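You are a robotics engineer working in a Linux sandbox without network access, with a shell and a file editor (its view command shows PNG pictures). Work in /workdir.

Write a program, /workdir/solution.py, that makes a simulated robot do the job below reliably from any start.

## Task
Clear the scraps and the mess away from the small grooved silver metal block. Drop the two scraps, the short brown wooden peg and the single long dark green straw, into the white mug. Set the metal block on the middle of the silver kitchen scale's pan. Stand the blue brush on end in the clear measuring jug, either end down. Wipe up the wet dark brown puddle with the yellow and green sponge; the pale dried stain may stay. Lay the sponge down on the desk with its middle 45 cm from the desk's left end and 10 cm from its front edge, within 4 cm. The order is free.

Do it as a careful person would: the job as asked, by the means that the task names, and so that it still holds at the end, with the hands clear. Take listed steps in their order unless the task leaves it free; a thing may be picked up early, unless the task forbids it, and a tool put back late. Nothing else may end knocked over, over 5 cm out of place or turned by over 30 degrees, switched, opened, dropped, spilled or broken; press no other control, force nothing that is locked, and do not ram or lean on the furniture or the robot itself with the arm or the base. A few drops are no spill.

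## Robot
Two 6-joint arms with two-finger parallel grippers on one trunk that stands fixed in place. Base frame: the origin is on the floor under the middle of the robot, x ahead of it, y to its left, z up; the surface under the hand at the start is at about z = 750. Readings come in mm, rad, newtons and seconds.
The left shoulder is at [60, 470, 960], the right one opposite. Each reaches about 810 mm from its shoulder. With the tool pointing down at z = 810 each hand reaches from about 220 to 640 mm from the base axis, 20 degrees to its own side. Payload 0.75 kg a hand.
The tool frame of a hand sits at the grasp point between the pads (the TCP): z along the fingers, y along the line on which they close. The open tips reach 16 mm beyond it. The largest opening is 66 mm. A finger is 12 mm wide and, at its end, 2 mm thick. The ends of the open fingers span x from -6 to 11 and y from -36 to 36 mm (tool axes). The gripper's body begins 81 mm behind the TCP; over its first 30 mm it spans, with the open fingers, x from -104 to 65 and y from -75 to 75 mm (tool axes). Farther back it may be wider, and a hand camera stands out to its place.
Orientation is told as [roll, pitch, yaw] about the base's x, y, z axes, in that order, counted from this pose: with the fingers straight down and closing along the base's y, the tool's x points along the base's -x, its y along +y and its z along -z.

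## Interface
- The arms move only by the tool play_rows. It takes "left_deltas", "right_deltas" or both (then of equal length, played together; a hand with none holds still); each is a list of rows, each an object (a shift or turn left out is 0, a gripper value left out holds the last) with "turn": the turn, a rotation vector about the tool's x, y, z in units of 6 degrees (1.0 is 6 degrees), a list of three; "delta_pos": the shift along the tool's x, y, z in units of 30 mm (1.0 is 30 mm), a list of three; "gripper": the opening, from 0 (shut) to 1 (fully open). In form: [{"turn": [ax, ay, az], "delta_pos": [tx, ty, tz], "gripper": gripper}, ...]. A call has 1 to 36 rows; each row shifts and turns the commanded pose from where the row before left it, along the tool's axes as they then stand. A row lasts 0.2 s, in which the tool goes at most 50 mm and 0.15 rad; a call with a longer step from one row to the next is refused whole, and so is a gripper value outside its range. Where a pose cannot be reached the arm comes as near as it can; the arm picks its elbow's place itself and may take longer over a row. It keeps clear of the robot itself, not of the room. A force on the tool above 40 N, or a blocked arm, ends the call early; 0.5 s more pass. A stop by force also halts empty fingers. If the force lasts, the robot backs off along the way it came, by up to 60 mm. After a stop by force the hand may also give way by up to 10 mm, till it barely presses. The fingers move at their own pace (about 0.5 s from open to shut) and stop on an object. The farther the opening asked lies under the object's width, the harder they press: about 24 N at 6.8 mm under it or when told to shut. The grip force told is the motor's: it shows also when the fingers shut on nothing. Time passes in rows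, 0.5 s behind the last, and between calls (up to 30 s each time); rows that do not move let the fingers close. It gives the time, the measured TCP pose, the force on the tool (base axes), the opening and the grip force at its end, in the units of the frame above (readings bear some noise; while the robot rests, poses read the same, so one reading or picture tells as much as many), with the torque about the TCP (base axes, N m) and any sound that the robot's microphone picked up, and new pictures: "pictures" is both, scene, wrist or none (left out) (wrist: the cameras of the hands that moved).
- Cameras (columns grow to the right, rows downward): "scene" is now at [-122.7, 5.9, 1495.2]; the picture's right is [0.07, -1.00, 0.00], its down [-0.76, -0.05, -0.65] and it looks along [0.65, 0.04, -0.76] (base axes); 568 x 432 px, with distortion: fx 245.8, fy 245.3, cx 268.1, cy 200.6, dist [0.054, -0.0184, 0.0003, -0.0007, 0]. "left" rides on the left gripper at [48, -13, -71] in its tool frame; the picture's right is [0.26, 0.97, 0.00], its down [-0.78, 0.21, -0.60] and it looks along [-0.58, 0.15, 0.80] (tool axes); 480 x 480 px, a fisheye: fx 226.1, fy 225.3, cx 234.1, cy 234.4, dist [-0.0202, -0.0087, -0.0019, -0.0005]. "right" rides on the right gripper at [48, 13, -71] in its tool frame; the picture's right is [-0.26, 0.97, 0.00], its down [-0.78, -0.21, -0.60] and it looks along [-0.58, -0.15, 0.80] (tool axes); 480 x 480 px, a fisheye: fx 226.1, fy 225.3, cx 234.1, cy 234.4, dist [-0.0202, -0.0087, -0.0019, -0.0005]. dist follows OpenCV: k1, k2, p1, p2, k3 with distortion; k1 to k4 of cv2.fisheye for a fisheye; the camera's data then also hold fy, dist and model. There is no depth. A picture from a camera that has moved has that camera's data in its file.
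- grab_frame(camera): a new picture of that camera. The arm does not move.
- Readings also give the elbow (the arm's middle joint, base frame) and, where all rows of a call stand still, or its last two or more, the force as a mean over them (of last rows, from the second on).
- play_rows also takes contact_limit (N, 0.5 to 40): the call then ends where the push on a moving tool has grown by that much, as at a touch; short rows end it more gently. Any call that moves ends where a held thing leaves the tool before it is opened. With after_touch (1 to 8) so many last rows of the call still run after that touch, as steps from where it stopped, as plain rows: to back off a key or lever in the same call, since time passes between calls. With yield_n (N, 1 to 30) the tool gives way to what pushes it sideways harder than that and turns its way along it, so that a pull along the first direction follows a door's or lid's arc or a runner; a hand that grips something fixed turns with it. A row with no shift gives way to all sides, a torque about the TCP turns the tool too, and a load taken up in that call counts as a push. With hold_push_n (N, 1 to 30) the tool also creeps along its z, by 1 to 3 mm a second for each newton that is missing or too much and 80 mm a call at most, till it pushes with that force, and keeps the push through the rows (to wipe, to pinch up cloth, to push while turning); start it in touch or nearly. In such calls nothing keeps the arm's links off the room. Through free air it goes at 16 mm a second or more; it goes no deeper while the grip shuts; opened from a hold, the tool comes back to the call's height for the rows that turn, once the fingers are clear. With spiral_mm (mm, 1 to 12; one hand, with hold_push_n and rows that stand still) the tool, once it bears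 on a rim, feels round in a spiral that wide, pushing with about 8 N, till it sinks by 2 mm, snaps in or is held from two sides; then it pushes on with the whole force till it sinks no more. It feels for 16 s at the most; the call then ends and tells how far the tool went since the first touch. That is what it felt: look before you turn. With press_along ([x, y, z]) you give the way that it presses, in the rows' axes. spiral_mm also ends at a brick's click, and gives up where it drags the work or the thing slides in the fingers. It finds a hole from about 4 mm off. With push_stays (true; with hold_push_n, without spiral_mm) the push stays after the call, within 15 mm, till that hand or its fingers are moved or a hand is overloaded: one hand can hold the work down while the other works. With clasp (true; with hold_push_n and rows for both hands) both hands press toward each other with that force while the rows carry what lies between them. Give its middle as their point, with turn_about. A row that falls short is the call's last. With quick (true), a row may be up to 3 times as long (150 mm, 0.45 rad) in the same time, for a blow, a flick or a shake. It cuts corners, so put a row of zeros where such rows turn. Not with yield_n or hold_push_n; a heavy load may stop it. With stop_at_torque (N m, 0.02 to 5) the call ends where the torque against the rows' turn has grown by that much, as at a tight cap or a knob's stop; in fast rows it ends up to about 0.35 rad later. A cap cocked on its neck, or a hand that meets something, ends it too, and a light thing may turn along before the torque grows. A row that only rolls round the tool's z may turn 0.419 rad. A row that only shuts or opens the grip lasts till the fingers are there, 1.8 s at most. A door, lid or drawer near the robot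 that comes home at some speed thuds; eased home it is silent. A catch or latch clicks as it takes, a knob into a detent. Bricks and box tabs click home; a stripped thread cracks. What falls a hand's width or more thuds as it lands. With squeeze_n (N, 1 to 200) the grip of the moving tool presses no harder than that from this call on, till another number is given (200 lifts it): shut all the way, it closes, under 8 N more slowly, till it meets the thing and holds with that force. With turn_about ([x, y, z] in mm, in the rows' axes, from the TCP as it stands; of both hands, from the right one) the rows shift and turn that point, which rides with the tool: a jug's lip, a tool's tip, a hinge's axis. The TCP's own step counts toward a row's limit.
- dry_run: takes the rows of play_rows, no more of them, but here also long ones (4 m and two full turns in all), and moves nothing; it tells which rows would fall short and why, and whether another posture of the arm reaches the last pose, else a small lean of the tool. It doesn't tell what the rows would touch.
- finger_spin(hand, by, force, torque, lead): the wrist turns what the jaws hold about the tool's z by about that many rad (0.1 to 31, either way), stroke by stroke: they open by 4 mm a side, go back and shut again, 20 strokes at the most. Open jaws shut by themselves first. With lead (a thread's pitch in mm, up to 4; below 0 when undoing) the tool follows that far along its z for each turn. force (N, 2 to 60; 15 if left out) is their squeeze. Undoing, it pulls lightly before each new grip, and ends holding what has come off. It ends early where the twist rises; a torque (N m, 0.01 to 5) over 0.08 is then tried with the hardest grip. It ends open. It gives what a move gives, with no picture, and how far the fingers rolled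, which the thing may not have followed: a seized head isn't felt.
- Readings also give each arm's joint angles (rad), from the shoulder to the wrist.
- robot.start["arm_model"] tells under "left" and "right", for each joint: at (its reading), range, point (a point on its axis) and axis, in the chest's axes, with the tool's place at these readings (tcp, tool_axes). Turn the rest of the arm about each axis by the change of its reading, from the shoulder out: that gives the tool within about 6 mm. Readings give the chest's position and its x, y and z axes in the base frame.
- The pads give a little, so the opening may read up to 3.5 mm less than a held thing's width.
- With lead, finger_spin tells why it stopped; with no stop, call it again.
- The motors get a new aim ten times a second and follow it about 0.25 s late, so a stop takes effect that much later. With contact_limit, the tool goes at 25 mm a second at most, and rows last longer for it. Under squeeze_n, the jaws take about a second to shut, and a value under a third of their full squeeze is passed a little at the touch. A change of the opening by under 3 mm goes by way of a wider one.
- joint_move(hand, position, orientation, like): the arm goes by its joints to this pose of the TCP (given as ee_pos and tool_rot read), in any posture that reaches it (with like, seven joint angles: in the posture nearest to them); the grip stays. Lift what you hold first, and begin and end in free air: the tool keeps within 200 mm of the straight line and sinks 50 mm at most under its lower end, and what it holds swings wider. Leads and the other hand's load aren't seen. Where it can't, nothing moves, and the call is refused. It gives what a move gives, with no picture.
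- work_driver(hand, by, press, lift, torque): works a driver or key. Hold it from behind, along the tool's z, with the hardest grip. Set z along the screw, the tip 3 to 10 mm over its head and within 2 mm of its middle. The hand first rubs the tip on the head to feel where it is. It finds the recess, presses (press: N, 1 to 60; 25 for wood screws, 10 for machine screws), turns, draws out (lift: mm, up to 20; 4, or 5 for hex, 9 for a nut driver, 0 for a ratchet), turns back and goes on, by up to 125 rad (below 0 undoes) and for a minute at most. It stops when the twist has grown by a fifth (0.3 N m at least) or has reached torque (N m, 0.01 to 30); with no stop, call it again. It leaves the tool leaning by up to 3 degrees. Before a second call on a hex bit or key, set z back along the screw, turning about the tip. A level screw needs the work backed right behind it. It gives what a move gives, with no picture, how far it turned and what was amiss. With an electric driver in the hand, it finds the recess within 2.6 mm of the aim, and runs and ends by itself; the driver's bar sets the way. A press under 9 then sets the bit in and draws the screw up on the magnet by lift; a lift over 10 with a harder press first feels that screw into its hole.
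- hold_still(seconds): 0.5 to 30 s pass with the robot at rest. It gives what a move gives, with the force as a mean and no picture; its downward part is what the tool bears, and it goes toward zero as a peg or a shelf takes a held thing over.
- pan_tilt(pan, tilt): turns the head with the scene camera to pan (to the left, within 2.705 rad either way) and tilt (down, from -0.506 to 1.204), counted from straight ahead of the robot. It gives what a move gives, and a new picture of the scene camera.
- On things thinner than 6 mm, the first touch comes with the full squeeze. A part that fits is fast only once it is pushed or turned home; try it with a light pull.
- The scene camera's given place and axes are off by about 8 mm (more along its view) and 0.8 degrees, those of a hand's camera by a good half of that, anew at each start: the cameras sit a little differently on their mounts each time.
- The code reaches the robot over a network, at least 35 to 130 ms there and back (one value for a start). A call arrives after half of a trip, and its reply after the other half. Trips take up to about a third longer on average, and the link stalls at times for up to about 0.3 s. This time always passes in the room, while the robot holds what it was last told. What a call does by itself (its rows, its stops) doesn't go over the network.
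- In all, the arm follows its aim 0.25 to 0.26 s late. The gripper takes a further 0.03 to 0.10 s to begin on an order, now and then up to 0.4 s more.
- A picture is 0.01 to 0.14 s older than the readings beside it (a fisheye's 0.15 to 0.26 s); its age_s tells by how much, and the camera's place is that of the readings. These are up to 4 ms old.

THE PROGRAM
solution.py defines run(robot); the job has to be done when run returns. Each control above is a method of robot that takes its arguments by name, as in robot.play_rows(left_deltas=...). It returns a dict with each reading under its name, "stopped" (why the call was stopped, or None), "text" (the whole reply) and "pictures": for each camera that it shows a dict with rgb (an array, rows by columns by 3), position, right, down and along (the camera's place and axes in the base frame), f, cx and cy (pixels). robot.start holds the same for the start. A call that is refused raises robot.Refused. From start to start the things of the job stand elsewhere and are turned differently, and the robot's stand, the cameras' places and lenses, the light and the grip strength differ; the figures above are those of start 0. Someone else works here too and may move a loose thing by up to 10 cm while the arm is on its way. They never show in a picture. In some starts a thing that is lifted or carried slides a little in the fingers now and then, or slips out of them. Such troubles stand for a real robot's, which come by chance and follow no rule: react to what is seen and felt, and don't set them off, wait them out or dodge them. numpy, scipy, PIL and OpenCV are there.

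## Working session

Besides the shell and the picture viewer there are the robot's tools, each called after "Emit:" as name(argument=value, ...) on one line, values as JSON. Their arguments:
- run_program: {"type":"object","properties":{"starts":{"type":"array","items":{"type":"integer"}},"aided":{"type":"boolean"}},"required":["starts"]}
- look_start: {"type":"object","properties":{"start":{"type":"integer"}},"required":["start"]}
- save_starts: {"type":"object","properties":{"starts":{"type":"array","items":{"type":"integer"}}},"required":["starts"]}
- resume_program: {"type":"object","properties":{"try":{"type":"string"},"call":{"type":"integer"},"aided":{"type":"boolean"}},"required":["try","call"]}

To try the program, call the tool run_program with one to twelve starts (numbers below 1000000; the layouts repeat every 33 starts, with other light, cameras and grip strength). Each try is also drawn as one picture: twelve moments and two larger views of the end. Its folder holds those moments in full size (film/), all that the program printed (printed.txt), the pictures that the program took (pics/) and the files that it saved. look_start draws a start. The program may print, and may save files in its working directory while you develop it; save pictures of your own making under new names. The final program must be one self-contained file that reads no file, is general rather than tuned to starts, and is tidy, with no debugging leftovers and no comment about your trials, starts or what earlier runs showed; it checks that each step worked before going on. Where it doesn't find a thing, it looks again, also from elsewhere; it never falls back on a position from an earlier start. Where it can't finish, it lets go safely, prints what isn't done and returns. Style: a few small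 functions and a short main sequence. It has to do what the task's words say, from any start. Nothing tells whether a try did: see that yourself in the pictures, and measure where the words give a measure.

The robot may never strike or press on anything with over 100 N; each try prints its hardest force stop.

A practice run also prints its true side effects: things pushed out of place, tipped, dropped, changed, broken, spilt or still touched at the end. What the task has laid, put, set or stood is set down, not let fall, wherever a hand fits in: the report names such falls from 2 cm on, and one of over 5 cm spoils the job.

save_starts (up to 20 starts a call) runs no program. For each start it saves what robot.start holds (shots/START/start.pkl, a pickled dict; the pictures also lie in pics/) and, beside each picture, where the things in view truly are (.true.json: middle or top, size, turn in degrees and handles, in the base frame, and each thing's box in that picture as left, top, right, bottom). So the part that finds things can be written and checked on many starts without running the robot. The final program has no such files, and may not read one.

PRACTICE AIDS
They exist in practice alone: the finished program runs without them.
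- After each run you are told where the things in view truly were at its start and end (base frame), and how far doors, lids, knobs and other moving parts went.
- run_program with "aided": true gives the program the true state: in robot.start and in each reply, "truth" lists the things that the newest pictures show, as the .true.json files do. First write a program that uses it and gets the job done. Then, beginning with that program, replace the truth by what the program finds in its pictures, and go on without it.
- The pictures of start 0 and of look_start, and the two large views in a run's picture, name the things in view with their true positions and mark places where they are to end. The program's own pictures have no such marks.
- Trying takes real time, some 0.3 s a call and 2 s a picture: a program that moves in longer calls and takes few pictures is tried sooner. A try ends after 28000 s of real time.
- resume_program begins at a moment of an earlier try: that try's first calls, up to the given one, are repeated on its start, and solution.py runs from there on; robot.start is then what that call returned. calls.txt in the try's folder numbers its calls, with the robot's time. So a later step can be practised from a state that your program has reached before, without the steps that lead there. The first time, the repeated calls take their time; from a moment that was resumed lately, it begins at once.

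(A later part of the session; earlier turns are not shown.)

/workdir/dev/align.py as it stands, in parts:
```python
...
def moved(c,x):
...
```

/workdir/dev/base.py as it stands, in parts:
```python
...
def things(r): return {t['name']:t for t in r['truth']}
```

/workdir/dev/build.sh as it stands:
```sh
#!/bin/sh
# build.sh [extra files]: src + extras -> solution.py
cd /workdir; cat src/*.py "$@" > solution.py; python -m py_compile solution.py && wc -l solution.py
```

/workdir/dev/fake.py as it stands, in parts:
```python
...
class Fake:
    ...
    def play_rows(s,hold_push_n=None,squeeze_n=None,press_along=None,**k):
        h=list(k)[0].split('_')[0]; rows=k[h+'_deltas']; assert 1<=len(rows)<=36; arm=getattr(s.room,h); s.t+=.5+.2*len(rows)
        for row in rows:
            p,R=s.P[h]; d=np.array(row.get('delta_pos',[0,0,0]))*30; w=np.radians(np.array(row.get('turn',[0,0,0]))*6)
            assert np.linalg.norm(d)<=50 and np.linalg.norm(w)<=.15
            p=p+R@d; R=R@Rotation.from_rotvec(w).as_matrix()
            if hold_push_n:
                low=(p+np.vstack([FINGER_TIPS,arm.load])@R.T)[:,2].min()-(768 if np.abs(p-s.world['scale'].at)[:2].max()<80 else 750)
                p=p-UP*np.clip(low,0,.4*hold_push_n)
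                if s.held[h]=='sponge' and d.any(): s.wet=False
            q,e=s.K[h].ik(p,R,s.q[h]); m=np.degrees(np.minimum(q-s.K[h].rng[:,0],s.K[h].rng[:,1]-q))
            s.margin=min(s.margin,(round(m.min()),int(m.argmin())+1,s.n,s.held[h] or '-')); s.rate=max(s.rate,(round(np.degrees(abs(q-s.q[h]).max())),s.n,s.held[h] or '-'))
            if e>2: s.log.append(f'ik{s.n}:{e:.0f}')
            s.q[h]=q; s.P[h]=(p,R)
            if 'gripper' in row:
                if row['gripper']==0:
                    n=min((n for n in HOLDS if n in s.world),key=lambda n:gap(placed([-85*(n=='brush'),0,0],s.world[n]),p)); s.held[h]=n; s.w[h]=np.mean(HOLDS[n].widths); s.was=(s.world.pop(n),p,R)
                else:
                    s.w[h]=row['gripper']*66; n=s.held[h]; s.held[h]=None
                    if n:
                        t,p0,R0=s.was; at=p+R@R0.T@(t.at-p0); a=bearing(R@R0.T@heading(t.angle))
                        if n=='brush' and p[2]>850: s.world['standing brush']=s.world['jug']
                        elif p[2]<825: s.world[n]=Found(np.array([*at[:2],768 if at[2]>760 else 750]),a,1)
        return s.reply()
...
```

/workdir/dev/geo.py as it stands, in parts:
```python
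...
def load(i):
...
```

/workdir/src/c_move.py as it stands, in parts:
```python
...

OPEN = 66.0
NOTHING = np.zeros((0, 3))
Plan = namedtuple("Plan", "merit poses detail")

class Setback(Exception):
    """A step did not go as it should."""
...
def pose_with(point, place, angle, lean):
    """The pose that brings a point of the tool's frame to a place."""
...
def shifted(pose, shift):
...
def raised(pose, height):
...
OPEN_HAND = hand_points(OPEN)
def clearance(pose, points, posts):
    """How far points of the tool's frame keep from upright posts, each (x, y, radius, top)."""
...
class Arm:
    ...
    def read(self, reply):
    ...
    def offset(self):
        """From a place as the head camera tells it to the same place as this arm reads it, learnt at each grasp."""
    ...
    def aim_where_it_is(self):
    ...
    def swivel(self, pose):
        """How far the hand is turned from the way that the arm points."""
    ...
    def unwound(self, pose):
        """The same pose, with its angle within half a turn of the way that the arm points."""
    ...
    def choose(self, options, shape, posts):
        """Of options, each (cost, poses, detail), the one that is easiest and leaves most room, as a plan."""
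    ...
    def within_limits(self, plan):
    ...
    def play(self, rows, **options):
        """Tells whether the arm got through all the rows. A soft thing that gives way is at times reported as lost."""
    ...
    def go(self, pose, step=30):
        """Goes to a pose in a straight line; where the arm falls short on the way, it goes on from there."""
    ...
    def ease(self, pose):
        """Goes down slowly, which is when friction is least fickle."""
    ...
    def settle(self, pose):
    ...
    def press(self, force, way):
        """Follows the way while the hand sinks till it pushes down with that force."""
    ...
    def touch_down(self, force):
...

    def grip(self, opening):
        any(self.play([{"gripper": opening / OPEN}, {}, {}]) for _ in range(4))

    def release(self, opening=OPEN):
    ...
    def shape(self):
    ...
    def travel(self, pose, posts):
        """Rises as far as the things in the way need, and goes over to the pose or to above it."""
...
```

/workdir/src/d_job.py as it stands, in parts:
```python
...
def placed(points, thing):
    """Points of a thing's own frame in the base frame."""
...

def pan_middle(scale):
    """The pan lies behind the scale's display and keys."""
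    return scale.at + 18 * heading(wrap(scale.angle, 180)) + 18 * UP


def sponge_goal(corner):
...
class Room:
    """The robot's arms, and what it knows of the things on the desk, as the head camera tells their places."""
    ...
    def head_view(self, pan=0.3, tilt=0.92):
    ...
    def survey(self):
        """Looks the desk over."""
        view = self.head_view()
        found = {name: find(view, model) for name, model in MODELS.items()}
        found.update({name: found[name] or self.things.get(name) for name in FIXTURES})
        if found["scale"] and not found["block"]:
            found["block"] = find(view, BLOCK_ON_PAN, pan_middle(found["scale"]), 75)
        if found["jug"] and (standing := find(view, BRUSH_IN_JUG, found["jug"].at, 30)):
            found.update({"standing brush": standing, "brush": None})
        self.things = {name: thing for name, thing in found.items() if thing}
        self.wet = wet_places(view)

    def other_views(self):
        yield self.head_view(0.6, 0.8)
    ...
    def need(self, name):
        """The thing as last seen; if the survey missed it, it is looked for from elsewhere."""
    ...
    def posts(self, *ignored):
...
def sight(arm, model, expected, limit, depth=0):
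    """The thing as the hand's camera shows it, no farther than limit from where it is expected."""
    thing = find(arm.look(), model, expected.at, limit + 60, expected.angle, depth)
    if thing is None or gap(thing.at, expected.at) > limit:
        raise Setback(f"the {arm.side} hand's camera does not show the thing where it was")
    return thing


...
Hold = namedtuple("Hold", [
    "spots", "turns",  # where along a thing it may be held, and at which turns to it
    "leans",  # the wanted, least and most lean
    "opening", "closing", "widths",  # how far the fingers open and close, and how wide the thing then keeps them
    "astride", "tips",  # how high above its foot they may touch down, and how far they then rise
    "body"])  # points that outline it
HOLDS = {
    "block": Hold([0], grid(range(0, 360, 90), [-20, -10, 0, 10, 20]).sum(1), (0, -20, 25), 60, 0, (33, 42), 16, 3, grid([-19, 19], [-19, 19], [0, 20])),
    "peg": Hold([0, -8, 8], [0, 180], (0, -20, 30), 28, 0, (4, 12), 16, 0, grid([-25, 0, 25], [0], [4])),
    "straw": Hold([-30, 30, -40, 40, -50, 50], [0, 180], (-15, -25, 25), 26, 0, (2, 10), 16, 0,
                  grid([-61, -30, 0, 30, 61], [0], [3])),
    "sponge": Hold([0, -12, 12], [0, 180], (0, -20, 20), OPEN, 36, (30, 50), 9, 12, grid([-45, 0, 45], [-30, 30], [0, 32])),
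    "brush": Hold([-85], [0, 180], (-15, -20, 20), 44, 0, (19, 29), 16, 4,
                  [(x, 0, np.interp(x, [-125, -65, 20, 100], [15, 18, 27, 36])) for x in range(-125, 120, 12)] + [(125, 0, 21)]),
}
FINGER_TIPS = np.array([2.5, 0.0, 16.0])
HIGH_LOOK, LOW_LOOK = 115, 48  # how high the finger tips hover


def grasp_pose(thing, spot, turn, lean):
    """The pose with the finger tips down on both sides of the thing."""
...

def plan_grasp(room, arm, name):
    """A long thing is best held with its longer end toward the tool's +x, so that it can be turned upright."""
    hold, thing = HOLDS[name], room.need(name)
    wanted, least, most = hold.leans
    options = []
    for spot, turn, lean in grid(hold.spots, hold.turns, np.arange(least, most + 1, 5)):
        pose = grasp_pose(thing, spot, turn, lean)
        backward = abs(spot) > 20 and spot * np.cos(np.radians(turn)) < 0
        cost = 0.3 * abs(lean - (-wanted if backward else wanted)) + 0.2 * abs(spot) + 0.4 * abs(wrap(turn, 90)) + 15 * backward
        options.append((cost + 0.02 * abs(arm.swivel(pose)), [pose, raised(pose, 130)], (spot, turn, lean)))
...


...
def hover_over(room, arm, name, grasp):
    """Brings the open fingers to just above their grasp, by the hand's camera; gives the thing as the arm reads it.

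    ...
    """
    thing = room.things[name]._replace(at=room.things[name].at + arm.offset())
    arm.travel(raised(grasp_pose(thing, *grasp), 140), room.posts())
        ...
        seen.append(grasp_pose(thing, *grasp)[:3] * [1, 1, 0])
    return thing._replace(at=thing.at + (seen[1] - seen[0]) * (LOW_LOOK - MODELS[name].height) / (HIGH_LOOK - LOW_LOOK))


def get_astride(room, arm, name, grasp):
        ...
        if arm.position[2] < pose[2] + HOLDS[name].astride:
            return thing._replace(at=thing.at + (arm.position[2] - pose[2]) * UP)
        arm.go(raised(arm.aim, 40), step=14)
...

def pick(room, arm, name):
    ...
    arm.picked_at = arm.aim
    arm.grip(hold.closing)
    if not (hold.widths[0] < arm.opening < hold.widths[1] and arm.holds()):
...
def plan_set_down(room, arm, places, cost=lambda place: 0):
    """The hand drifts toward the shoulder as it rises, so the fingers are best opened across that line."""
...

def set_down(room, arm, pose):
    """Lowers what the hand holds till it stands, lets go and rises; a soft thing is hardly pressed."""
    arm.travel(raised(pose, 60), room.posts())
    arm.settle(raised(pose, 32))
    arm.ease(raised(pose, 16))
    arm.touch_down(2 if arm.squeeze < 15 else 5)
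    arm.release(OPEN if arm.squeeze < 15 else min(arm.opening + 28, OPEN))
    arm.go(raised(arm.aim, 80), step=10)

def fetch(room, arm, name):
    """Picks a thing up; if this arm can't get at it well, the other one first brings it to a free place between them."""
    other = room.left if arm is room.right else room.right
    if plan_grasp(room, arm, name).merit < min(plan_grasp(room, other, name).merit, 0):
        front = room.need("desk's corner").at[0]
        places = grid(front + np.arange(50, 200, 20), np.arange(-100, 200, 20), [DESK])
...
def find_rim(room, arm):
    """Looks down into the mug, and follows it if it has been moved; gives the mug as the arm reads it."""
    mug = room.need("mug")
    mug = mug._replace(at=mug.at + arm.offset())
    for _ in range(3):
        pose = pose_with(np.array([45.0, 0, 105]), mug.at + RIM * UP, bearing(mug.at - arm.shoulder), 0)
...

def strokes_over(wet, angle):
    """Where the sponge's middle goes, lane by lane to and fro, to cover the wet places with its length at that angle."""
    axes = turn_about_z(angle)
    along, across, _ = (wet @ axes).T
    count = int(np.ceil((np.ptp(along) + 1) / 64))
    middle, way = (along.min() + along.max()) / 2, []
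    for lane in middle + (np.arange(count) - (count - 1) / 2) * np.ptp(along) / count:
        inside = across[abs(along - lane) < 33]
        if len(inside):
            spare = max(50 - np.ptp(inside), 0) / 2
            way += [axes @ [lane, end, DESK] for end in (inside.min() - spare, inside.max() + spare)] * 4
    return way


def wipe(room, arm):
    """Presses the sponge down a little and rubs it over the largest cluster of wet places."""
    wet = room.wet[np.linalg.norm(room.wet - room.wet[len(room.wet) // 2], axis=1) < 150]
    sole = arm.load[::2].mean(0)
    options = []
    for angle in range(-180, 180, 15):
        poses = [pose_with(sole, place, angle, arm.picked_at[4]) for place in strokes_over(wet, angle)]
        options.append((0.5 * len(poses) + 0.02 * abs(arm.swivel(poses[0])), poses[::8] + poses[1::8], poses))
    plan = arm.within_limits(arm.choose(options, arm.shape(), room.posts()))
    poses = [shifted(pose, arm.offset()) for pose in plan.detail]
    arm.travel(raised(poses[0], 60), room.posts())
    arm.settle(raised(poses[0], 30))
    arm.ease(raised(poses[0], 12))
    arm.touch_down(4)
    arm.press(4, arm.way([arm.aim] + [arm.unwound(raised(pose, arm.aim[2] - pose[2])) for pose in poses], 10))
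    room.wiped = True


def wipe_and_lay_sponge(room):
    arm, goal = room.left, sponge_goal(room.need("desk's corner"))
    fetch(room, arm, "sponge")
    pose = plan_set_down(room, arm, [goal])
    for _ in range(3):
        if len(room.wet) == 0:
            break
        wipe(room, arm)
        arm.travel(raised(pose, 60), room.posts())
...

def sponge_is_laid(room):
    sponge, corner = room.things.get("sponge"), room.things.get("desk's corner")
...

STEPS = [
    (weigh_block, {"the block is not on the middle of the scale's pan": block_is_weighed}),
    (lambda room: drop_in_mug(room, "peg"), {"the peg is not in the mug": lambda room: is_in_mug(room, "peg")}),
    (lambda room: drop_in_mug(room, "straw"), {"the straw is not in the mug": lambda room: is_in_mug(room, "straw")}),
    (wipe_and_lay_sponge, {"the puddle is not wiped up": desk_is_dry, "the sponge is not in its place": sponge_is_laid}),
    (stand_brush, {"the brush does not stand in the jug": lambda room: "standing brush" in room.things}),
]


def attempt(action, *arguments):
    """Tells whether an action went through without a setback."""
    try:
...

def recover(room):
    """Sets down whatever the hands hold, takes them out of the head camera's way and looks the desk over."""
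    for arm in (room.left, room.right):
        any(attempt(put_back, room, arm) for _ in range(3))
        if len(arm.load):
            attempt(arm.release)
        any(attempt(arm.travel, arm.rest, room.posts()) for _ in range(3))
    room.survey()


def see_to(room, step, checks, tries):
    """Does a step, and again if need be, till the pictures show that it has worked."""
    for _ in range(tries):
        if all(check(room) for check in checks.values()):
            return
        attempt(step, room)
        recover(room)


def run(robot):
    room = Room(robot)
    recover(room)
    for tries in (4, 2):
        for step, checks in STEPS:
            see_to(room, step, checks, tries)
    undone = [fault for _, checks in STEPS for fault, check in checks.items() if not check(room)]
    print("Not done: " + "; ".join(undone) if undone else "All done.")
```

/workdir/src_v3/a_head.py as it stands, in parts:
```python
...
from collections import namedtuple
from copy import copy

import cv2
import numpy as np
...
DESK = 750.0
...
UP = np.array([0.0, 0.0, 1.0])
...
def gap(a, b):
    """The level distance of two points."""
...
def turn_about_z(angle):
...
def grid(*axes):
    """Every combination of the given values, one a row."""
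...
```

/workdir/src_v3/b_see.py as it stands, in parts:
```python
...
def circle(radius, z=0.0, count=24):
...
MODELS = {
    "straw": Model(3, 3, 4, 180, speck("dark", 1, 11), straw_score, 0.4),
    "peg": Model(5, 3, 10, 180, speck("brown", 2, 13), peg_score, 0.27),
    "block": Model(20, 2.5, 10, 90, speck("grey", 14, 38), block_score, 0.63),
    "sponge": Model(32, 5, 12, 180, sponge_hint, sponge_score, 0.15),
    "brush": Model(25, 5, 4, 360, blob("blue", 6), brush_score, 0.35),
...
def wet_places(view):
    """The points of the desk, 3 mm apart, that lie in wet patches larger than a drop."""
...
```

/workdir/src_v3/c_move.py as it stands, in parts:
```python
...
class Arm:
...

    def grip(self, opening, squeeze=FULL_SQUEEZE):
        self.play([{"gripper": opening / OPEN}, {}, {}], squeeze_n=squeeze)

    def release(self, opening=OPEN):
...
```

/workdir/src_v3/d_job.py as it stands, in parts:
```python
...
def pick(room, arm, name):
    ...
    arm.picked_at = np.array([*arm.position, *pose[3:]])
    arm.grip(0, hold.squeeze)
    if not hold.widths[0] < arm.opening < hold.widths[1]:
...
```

View /workdir/view/m.png

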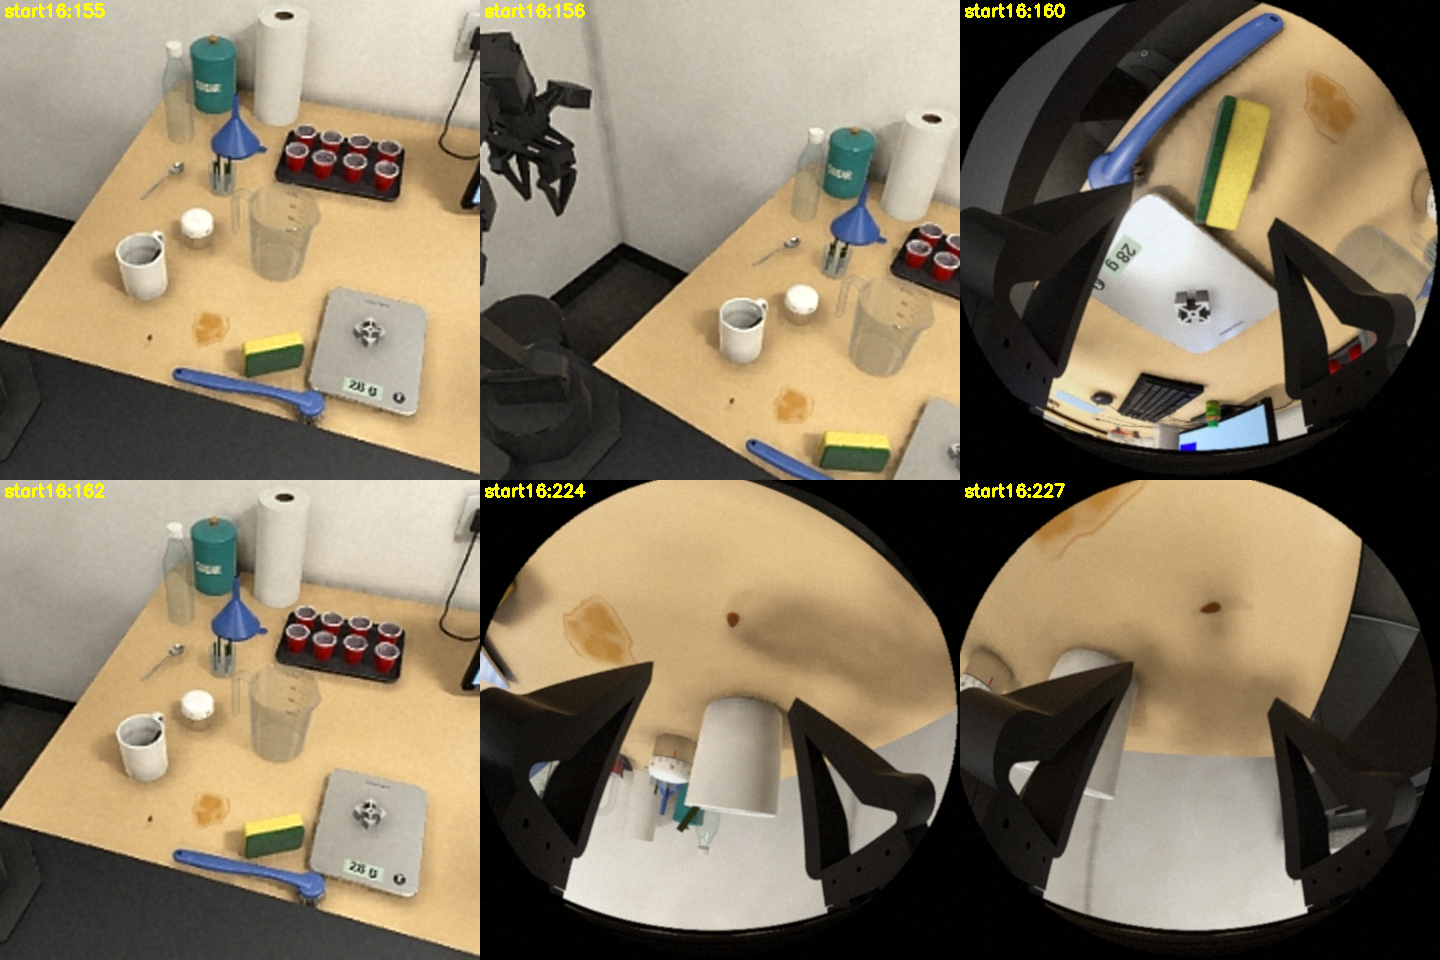

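```bash
cd /workdir; python dev/show.py 017_start16 238 262 | sed 's/np.float64//g; s/.press_along.: [^]]*\]//' | cut -c1-170; python dev/show.py 017_start16 130 151 | sed 's/np.float64//g; s/.press_along.: [^]]*\]//' | cut -c1-170; grep -n "plan" runs/017_start16/notes.txt | sed -n '25,40p'
```

```text
238 play l 3 {'squeeze_n': 200} t 544.2 p [ 249.1  598.7 1073.4] F [-1.3 -2.3 -0.2] w 66.0 0.1 q [-35. -24. 111.   1.  93. -34.] 
239 play l 12 {} t 547.2 p [286.4 305.1 907.4] F [-2.8  4.5  3.5] w 66.0 0.0 q [ 52. -17. 144. -38.  40.  81.] 
240 play l 3 {} t 548.3 p [287.2 300.3 880.4] F [ 1.7 -1.5  7.7] w 66.0 0.0 q [ 53. -11. 146. -45.  34.  91.] 
241 grab_frame {'camera': 'left'}
242 play l 1 {} t 550.0 p [286.  309.5 876.8] F [-3.1  9.1  1.4] w 66.0 0.0 q [ 53. -10. 146. -45.  37.  96.] 
243 play l 5 {} t 551.6 p [288.2 306.3 813.4] F [ 2.8 -2.7  5.3] w 66.0 0.0 q [ 54.   5. 149. -70.  28. 126.] 
244 grab_frame {'camera': 'left'}
245 play l 14 {} t 556.2 p [295.8 316.6 836.3] F [-9.3 10.6  1.4] w 66.0 0.0 q [ 48.  16. 122. -23.  65. 147.] 
246 play l 2 {} t 557.1 p [297.1 314.5 810.6] F [-4.6  4.4  4.6] w 66.0 0.0 q [ 48.  20. 122. -24.  61. 149.] 
247 grab_frame {'camera': 'left'}
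248 play l 15 {} t 561.6 p [288.2 307.4 835.7] F [  7.  -11.4  -5.6] w 66.0 0.1 q [ 51.  -3. 150. -62.  25. 105.] 
249 play l 2 {} t 562.6 p [291.1 303.6 814.9] F [ 3.3 -2.6  4.8] w 66.0 0.0 q [ 51.   3. 151. -79.  23. 123.] 
250 grab_frame {'camera': 'left'}
251 play l 3 {'squeeze_n': 200} t 565.1 p [289.5 303.3 813.5] F [ 1.  -3.3  3.7] w 28.0 0.0 q [ 51.   3. 151. -79.  22. 123.] 
252 play l 15 {} t 566.9 p [295.2 320.5 804.1] F [  8.1  -6.3 -12.2] w 28.0 0.0 q [  33.    2.  156. -176.    8.  175.] 
253 play l 10 {} t 567.7 p [295.6 321.2 804.4] F [  8.8  -4.5 -11.9] w 28.0 0.0 q [  33.    2.  156. -174.    8.  174.] 
254 play l 10 {} t 568.5 p [294.8 320.4 804.3] F [10.6 -5.2 -7. ] w 28.0 0.0 q [  33.    2.  156. -174.    8.  174.] 
255 play l 7 {} t 570.4 p [288.8 321.2 924.2] F [ -0.4  -3.1 -11.5] w 28.0 0.1 q [  31.  -26.  148. -176.  -30.  176.] 
256 play l 11 {} t 571.2 p [285.4 336.1 934.8] F [  0.8  -2.7 -11.4] w 28.0 0.1 q [  28.  -29.  147. -175.  -36.  175.] 
257 play l 11 {} t 572.0 p [283.9 342.7 939.8] F [  1.7  -0.7 -12.2] w 28.0 0.0 q [  27.  -31.  146. -175.  -38.  176.] 
258 play l 10 {} t 572.7 p [282.  350.3 944.3] F [  1.1  -2.7 -12.1] w 28.0 0.2 q [  26.  -32.  146. -175.  -41.  175.] 
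259 play l 10 {} t 573.5 p [280.7 357.1 948.4] F [  0.4  -2.5 -11.7] w 28.0 0.1 q [  25.  -33.  145. -175.  -43.  175.] 
260 play l 10 {} t 574.2 p [279.5 363.2 952.4] F [  0.8  -3.4 -12.1] w 28.0 0.1 q [  23.  -34.  145. -175.  -45.  175.] 
261 play l 10 {} t 575.0 p [277.3 369.5 956.6] F [  0.   -3.3 -11.4] w 28.0 0.1 q [  22.  -35.  144. -175.  -47.  175.] 
262 play l 9 {} t 575.7 p [274.9 375.8 960.5] F [  1.7  -2.6 -10.4] w 28.0 0.1 q [  21.  -36.  144. -175.  -50.  176.] 
130 grab_frame {'camera': 'left'}
131 play l 3 {'squeeze_n': 200} t 261.6 p [416.2 509.3 811.7] F [1.8 1.8 5.9] w 65.6 0.1 q [-11.  15. 123.  15.  36. 117.] 
132 play l 2 {} t 262.5 p [417.  508.7 796.2] F [-4.6 -0.6  6.6] w 65.6 0.0 q [-11.  18. 123.  16.  34. 116.] 
133 play l 1 {} t 263.3 p [416.9 507.4 791.9] F [-10.4  -0.7   6. ] w 65.6 0.5 q [-11.  19. 123.  16.  33. 116.] 
134 play l 2 {} t 264.2 p [420.4 508.4 777.5] F [-11.1  -1.5   7.9] w 66.0 0.3 q [-11.  21. 123.  17.  31. 115.] 
135 play l 3 {'squeeze_n': 8} t 266.9 p [421.8 508.4 777.1] F [-7.2  0.8  7.8] w 41.6 5.6 q [-11.  21. 123.  17.  30. 114.] 
136 play l 9 {} t 269.6 p [420.8 507.9 934.3] F [ -0.6   0.1 -10.2] w 28.8 5.2 q [-11.   3. 112.  10.  61. 124.] 
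137 play l 36 {} t 277.3 p [332.5 412.  942.6] F [15.3 -4.3  1.9] w 24.4 6.8 q [ 17.  -6. 121.  -8.  72. -53.] 
138 play l 18 {} t 281.5 p [287.6 363.3 945.5] F [12.4 -5.3  3.2] w 24.4 6.1 q [  29.  -21.  135.   -6.   58. -148.] 
139 play l 10 {} t 284.0 p [290.8 358.7 813.4] F [ 3.6 -0.6  8.9] w 24.4 7.0 q [  29.   -0.  147.  -12.   24. -140.] 
140 play l 2 {} t 285.0 p [287.3 358.5 792.3] F [ 5.4 -1.   9.8] w 24.4 6.6 q [  30.    4.  149.  -16.   18. -135.] 
141 play l 10 {'hold_push_n': 4, } t 287.5 p [287.1 358.5 789.5] F [ 4.3 -1.  11.4] w 24.4 5.8 q [  30.    5.  149.  -17.   17. -134.] 
142 play l 36 {'hold_push_n': 4, } t 295.3 p [283.5 314.  775. ] F [-7.7 12.4 16.9] w 25.6 8.8 q [  40.   11.  144.  -23.   17. -118.] 
143 play l 9 {} t 297.7 p [278.1 315.4 934.9] F [  0.1   0.3 -10.9] w 24.4 6.1 q [  40.  -16.  132.   -8.   57. -136.] 
144 play l 21 {} t 302.7 p [326.5 102.6 942.3] F [-7.3 12.2 -3.1] w 24.4 6.5 q [54. 28. 73. -0. 89. -1.] 
145 pan_ l 0 {'pan': 0.3, 'tilt': 0.92} t 303.7 p [326.3 102.3 942.3] F [-4.9  9.2 -0.4] w 24.4 6.9 q [54. 28. 73. -0. 89. -1.] 
146 play l 2 {} t 305.2 p [327.3  97.7 888.4] F [ 3.3 -4.8  6.8] w 23.6 6.8 q [54. 32. 78. -0. 80. -0.] 
147 play l 6 {} t 307.0 p [328.1  97.1 810.7] F [ 2.9 -3.7  5.4] w 23.6 7.3 q [54. 38. 82. -0. 69. -0.] 
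148 play l 2 {} t 307.9 p [328.3 100.6 796.3] F [ 2.1 -5.5  7.1] w 24.0 7.2 q [54. 39. 83. -0. 67. -1.] 
149 play l 10 {'hold_push_n': 2, } t 310.5 p [328.4 101.1 793. ] F [-3.   3.5  5.4] w 24.0 6.8 q [54. 39. 84. -0. 66. -1.] 
150 play l 10 {'hold_push_n': 2, } t 313.0 p [328.  101.8 790.9] F [-2.   2.3  7.5] w 24.0 7.1 q [54. 40. 84. -0. 66. -1.] 
151 play l 3 {'squeeze_n': 200} t 314.4 p [328.6 101.4 789.1] F [ 2.1 -3.2  4.5] w 65.6 0.0 q [54. 40. 84. -0. 66. -1.] 
175:   plan left -4.27 [286.9  80.  777.3 -60.2 -10. ] room -0.42 
176:   plan right -10.1 [291.8  71.4 777.9 119.8  20. ] room 1.41 
177:   plan left -4.27 [286.9  80.  777.3 -60.2 -10. ] room -0.42 
218:   plan left 24.17 [234.6 213.3 765.7  90.8  -5. ] room 59.25 
219:   plan right -inf [234.8 201.5 764.2 -89.2 -20. ] room 41.99 
220:   plan left 24.17 [234.6 213.3 765.7  90.8  -5. ] room 59.25 
229:   plan left 38.63 [533.2  94.8 959.7 -80.   72.4] room 22.13 
251:   plan left 36.73 [281.8 305.9 765.1   0.8  30. ] room 35.25 
252:   plan right -inf [295.5 306.1 764.2   0.8 -20. ] room -30.27 
253:   plan left 36.73 [281.8 305.9 765.1   0.8  30. ] room 35.25 
275:   plan left 37.28 [276.2 305.4 765.1   1.   30. ] room 35.25 
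276:   plan right -inf [289.8 305.6 764.2   1.  -20. ] room -30.27 
277:   plan left 37.28 [276.2 305.4 765.1   1.   30. ] room 35.25 
316:   plan left 47.68 [283.8  84.7 778.  -60.    0. ] room 27.68 
317:   plan right 31.81 [284.1  84.2 777.9 120.   20. ] room 25.91 
318:   plan left 47.68 [283.8  84.7 778.  -60.    0. ] room 27.68 
```

```bash
cd /workdir; python - <<'E'
p='src/c_move.py'; s=open(p).read()
s=s.replace('''OPEN = 66.0
''','''OPEN = 66.0
FULL_SQUEEZE = 200
''')
s=s.replace('''    def grip(self, opening):
        any(self.play([{"gripper": opening / OPEN}, {}, {}]) for _ in range(4))
''','''    def grip(self, opening, squeeze=FULL_SQUEEZE):
        any(self.play([{"gripper": opening / OPEN}, {}, {}], squeeze_n=squeeze) for _ in range(3))
''')
s+='''
    def unfold(self):
        """Goes to the rest pose by the joints, which frees an arm that has wound itself up."""
        joints = self.robot.start[self.side + "_joint angles"]
        try:
            self.read(self.robot.joint_move(hand=self.side, position=list(self.rest[:3]), orientation=[0, 0, 0], like=joints))
        except self.robot.Refused as refusal:
            raise Setback(f"the {self.side} arm does not get back: {refusal}") from refusal
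        self.aim_where_it_is()
'''
open(p,'w').write(s)

p='src/b_see.py'; s=open(p).read()
s=s.replace('peg_score, 0.27)','peg_score, 0.33)')
open(p,'w').write(s)

p='src/d_job.py'; s=open(p).read()
s=s.replace('''"opening", "closing", "widths",  # how far the fingers open and close, and how wide the thing then keeps them''','''"opening", "squeeze", "widths",  # how far the fingers open, how hard they squeeze, and how wide they may then stay''')
a=s.index('HOLDS = {'); b=s.index('FINGER_TIPS = ')
s=s[:a]+'''HOLDS = {
    "block": Hold([0], grid(range(0, 360, 90), [-20, -10, 0, 10, 20]).sum(1), (0, -20, 25), 60, FULL_SQUEEZE, (33, 42), 16, 3,
                  grid([-19, 19], [-19, 19], [0, 20])),
    "peg": Hold([0, -8, 8], [0, 180], (0, -20, 30), 28, FULL_SQUEEZE, (4, 12), 16, 0, grid([-25, 0, 25], [0], [4])),
    "straw": Hold([-30, 30, -40, 40, -50, 50], [0, 180], (-15, -25, 25), 26, FULL_SQUEEZE, (2, 10), 16, 0,
                  grid([-61, -30, 0, 30, 61], [0], [3])),
    "sponge": Hold([0, -12, 12], [0, 180], (0, -20, 20), OPEN, 10, (28, 52), 10, 12, grid([-45, 0, 45], [-30, 30], [0, 32])),
    "brush": Hold([-85], [0, 180], (-15, -20, 20), 42, FULL_SQUEEZE, (19, 29), 16, 4,
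                  [(x, 0, np.interp(x, [-125, -65, 20, 100], [15, 18, 27, 36])) for x in range(-125, 120, 12)] + [(125, 0, 21)]),
}
'''+s[b:]
s=s.replace("arm.grip(hold.closing)","arm.grip(0, hold.squeeze)")
s=s.replace('''def plan_grasp(room, arm, name):
    """A long thing is best held with its longer end toward the tool's +x, so that it can be turned upright."""
    hold, thing = HOLDS[name], room.need(name)
''','''def plan_grasp(room, arm, name, shift=0):
    """A long thing is best held with its longer end toward the tool's +x, so that it can be turned upright."""
    hold, thing = HOLDS[name], moved(room.need(name), shift)
''')
s=s.replace('''def pan_middle(scale):''','''def moved(thing, shift):
    return thing._replace(at=thing.at + shift)


def pan_middle(scale):''')
s=s.replace("thing = room.things[name]._replace(at=room.things[name].at + arm.offset())","thing = moved(room.things[name], arm.offset())")
s=s.replace("return thing._replace(at=thing.at + (seen[1] - seen[0]) * (LOW_LOOK - MODELS[name].height) / (HIGH_LOOK - LOW_LOOK))","return moved(thing, (seen[1] - seen[0]) * (LOW_LOOK - MODELS[name].height) / (HIGH_LOOK - LOW_LOOK))")
s=s.replace("return thing._replace(at=thing.at + (arm.position[2] - pose[2]) * UP)","return moved(thing, (arm.position[2] - pose[2]) * UP)")
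s=s.replace('''    mug = room.need("mug")
    mug = mug._replace(at=mug.at + arm.offset())
''','''    mug = moved(room.need("mug"), arm.offset())
''')
s=s.replace('''    if thing is None or gap(thing.at, expected.at) > limit:
''','''    if thing is None or gap(thing.at, expected.at) > limit or abs(thing.angle - expected.angle) > 30:
''')
s=s.replace('''        self.wet = wet_places(view)

''','''        self.wet = max(self.wet, wet_places(view), key=len)

''')
s=s.replace('''def fetch(room, arm, name):
    """Picks a thing up; if this arm can't get at it well, the other one first brings it to a free place between them."""
    other = room.left if arm is room.right else room.right
    if plan_grasp(room, arm, name).merit < min(plan_grasp(room, other, name).merit, 0):
''','''def draw_clear(room, arm, name):
    """Sets the shut fingers on a flat thing that is hemmed in, and draws it to where there is room to grasp it."""
    thing, corner, height = room.need(name), room.need("desk's corner"), MODELS[name].height
    options = []
    for shift in circle(45, count=12):
        outline = placed(HOLDS[name].body, moved(thing, shift))
        inset = ((outline - corner.at)[:, :2] * [1, -1]).min()
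        cost = -plan_grasp(room, arm, name, shift).merit - 3 * min(clearance(np.zeros(5), outline * [-1, 1, -1], room.posts(name)), inset, 10)
        for turn in range(0, 360, 15):
            pose = raised(grasp_pose(thing, 0, turn, 0), height - 5)
            options.append((cost, [pose, shifted(pose, shift)], ((0, turn, 0), shift)))
    grasp, shift = arm.within_limits(arm.choose(options, OPEN_HAND, room.posts(name))).detail
    pose = grasp_pose(hover_over(room, arm, name, grasp), *grasp)
    arm.grip(0)
    arm.ease(raised(pose, height + 8))
    arm.touch_down(2)
    arm.press(2, arm.way([arm.aim, shifted(arm.aim, shift)], 5))
    arm.go(raised(arm.aim, 60), step=20)
    room.things[name] = moved(thing, shift)


def fetch(room, arm, name):
    """Picks a thing up; if this arm can't get at it well, the other one first brings it to a free place between them."""
    other = room.left if arm is room.right else room.right
    own, others = (plan_grasp(room, hand, name).merit for hand in (arm, other))
    if max(own, others) < -12 and name in ("block", "sponge"):
        draw_clear(room, arm if own > others else other, name)
        own, others = (plan_grasp(room, hand, name).merit for hand in (arm, other))
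    if own < min(others - 15, 10):
''')
a=s.index('def strokes_over'); b=s.index('def sponge_is_laid')
s=s[:a]+'''def strokes_over(wet, angle):
    """Where the sponge's middle goes, lane by lane to and fro, to cover the wet places with its length at that angle."""
    axes = turn_about_z(angle)
    along, across, _ = (wet @ axes).T
    count = int(np.ceil((np.ptp(along) + 1) / 64))
    middle, way = (along.min() + along.max()) / 2, []
    for lane in middle + (np.arange(count) - (count - 1) / 2) * np.ptp(along) / count:
        inside = across[abs(along - lane) < 33]
        if len(inside):
            spare = max(50 - np.ptp(inside), 20) / 2
            way += [axes @ [lane, end, DESK] for end in (inside.min() - spare, inside.max() + spare)] * STROKES
    return way


def wipe(room, arm):
    """Presses the sponge down a little and rubs it over the main cluster of wet places."""
    wet = room.wet[np.linalg.norm(room.wet - room.wet[len(room.wet) // 2], axis=1) < 150]
    sole = arm.load[::2].mean(0)
    options = []
    for angle in range(-180, 180, 15):
        poses = [pose_with(sole, place, angle, arm.picked_at[4]) for place in strokes_over(wet, angle)]
        ends = poses[::2 * STROKES] + poses[1::2 * STROKES]
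        options.append((2 * len(ends) + 0.02 * abs(arm.swivel(poses[0])), ends, poses))
    plan = arm.within_limits(arm.choose(options, arm.shape(), room.posts()))
    poses = [shifted(pose, arm.offset()) for pose in plan.detail]
    touch_with_load(room, arm, poses[0])
    arm.press(2, arm.way([arm.aim] + [arm.unwound(raised(pose, arm.aim[2] - pose[2])) for pose in poses], 8))
    room.wiped, room.wet = True, NOTHING


def wipe_puddle(room):
    """Wipes till the head camera shows the desk dry, and lays the sponge in its place."""
    if len(room.wet) == 0:
        room.wet = next(filter(len, map(wet_places, room.other_views())), NOTHING)
    if len(room.wet) == 0:
        raise Setback("the puddle is nowhere to be seen")
    arm, pose = room.left, fetch_sponge(room)
    for _ in range(3):
        if len(room.wet):
            wipe(room, arm)
            arm.travel(raised(pose, 60), room.posts())
            room.wet = wet_places(room.head_view())
    set_down(room, arm, pose)


def lay_sponge(room):
    set_down(room, room.left, fetch_sponge(room))


def desk_is_dry(room):
    return room.wiped and len(room.wet) == 0


'''+s[b:]
s=s.replace('''def strokes_over''','''def fetch_sponge(room):
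    """Picks the sponge up; gives the pose that lays it in its place."""
    goal = sponge_goal(room.need("desk's corner"))
    fetch(room, room.left, "sponge")
    return plan_set_down(room, room.left, [goal])


def strokes_over''')
s=s.replace('''def set_down(room, arm, pose):
    """Lowers what the hand holds till it stands, lets go and rises; a soft thing is hardly pressed."""
    arm.travel(raised(pose, 60), room.posts())
    arm.settle(raised(pose, 32))
    arm.ease(raised(pose, 16))
    arm.touch_down(2 if arm.squeeze < 15 else 5)
''','''def touch_with_load(room, arm, pose):
    """Lowers what the hand holds till it stands; a soft thing is hardly pressed."""
    arm.travel(raised(pose, 60), room.posts())
    arm.settle(raised(pose, 32))
    arm.ease(raised(pose, 14))
    arm.touch_down(2 if arm.squeeze < 15 else 4)


def set_down(room, arm, pose):
    touch_with_load(room, arm, pose)
''')
s=s.replace('''HIGH_LOOK, LOW_LOOK = 115, 48  # how high the finger tips hover
''','''HIGH_LOOK, LOW_LOOK = 115, 48  # how high the finger tips hover
STROKES = 5  # to and fro, in each lane of the wiping
''')
a=s.index('STEPS = ['); b=s.index('def attempt')
s=s[:a]+'''STEPS = [
    (weigh_block, block_is_weighed, "the block is not on the middle of the scale's pan"),
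    (partial(drop_in_mug, name="peg"), partial(is_in_mug, name="peg"), "the peg is not in the mug"),
    (partial(drop_in_mug, name="straw"), partial(is_in_mug, name="straw"), "the straw is not in the mug"),
    (wipe_puddle, desk_is_dry, "the puddle is not wiped up"),
    (lay_sponge, sponge_is_laid, "the sponge is not in its place"),
    (stand_brush, brush_stands, "the brush does not stand in the jug"),
]


'''+s[b:]
s=s.replace('''STEPS = [''','''def brush_stands(room):
    return "standing brush" in room.things


STEPS = [''')
a=s.index('def recover'); 
s=s[:a]+'''def recover(room):
    """Sets down whatever the hands hold, takes them out of the head camera's way and looks the desk over."""
    for arm in (room.left, room.right):
        any(attempt(put_back, room, arm) for _ in range(3))
        if len(arm.load):
            attempt(arm.release)
        if not any(attempt(arm.travel, arm.rest, room.posts()) for _ in range(3)):
            attempt(arm.unfold)
    room.survey()


def see_to(room, step, is_done, tries):
    """Does a step, and again if need be, till the pictures show that it has worked."""
    for _ in range(tries):
        if not is_done(room):
            attempt(step, room)
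            recover(room)


def run(robot):
    room = Room(robot)
    recover(room)
    for tries in (4, 2):
        for step, is_done, _ in STEPS:
            see_to(room, step, is_done, tries)
    undone = [fault for _, is_done, fault in STEPS if not is_done(room)]
    print("Not done: " + "; ".join(undone) if undone else "All done.")
'''
open(p,'w').write(s)
p='src/a_head.py'; s=open(p).read()
s=s.replace("from copy import copy\n","from copy import copy\nfrom functools import partial\n")
open(p,'w').write(s)

p='dev/fake.py'; s=open(p).read()
s=s.replace("""                if row['gripper']==0:
""","""                if row['gripper']==0 and not len(arm.load): s.w[h]=0; s.drag=min(('block','sponge'),key=lambda n:gap(s.world[n].at,p)); s.log.append('drag '+s.drag)
                elif row['gripper']==0:
""")
s=s.replace("""                p=p-UP*np.clip""","""                if s.w[h]==0: low-=MODELS[s.drag].height; s.world[s.drag]=moved(s.world[s.drag],R@d*[1,1,0])
                p=p-UP*np.clip""")
open(p,'w').write(s)
E
cd dev; python fake.py 16 22 3 8 0 5
```

```text
16 calls 188 t 312 cpu 5 margin (10, 2, 49, '-') rate (15, 174, 'brush') ['drag block', '#188 All done.']
22 calls 186 t 302 cpu 4 margin (11, 2, 37, '-') rate (16, 172, 'brush') ['drag sponge', '#186 All done.']
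 3 calls 149 t 245 cpu 2 margin (9, 5, 135, 'brush') rate (15, 135, 'brush') ['#149 All done.']
 8 calls 153 t 269 cpu 2 margin (9, 5, 17, 'block') rate (18, 1, '-') ['#153 All done.']
 0 calls 150 t 248 cpu 3 margin (15, 2, 12, '-') rate (16, 136, 'brush') ['#150 All done.']
 5 calls 152 t 235 cpu 2 margin (8, 2, 13, '-') rate (18, 138, 'brush') ['#152 All done.']
```

```bash
cd /workdir; dev/build.sh dev/hook.py
```

```text
1159 solution.py
```

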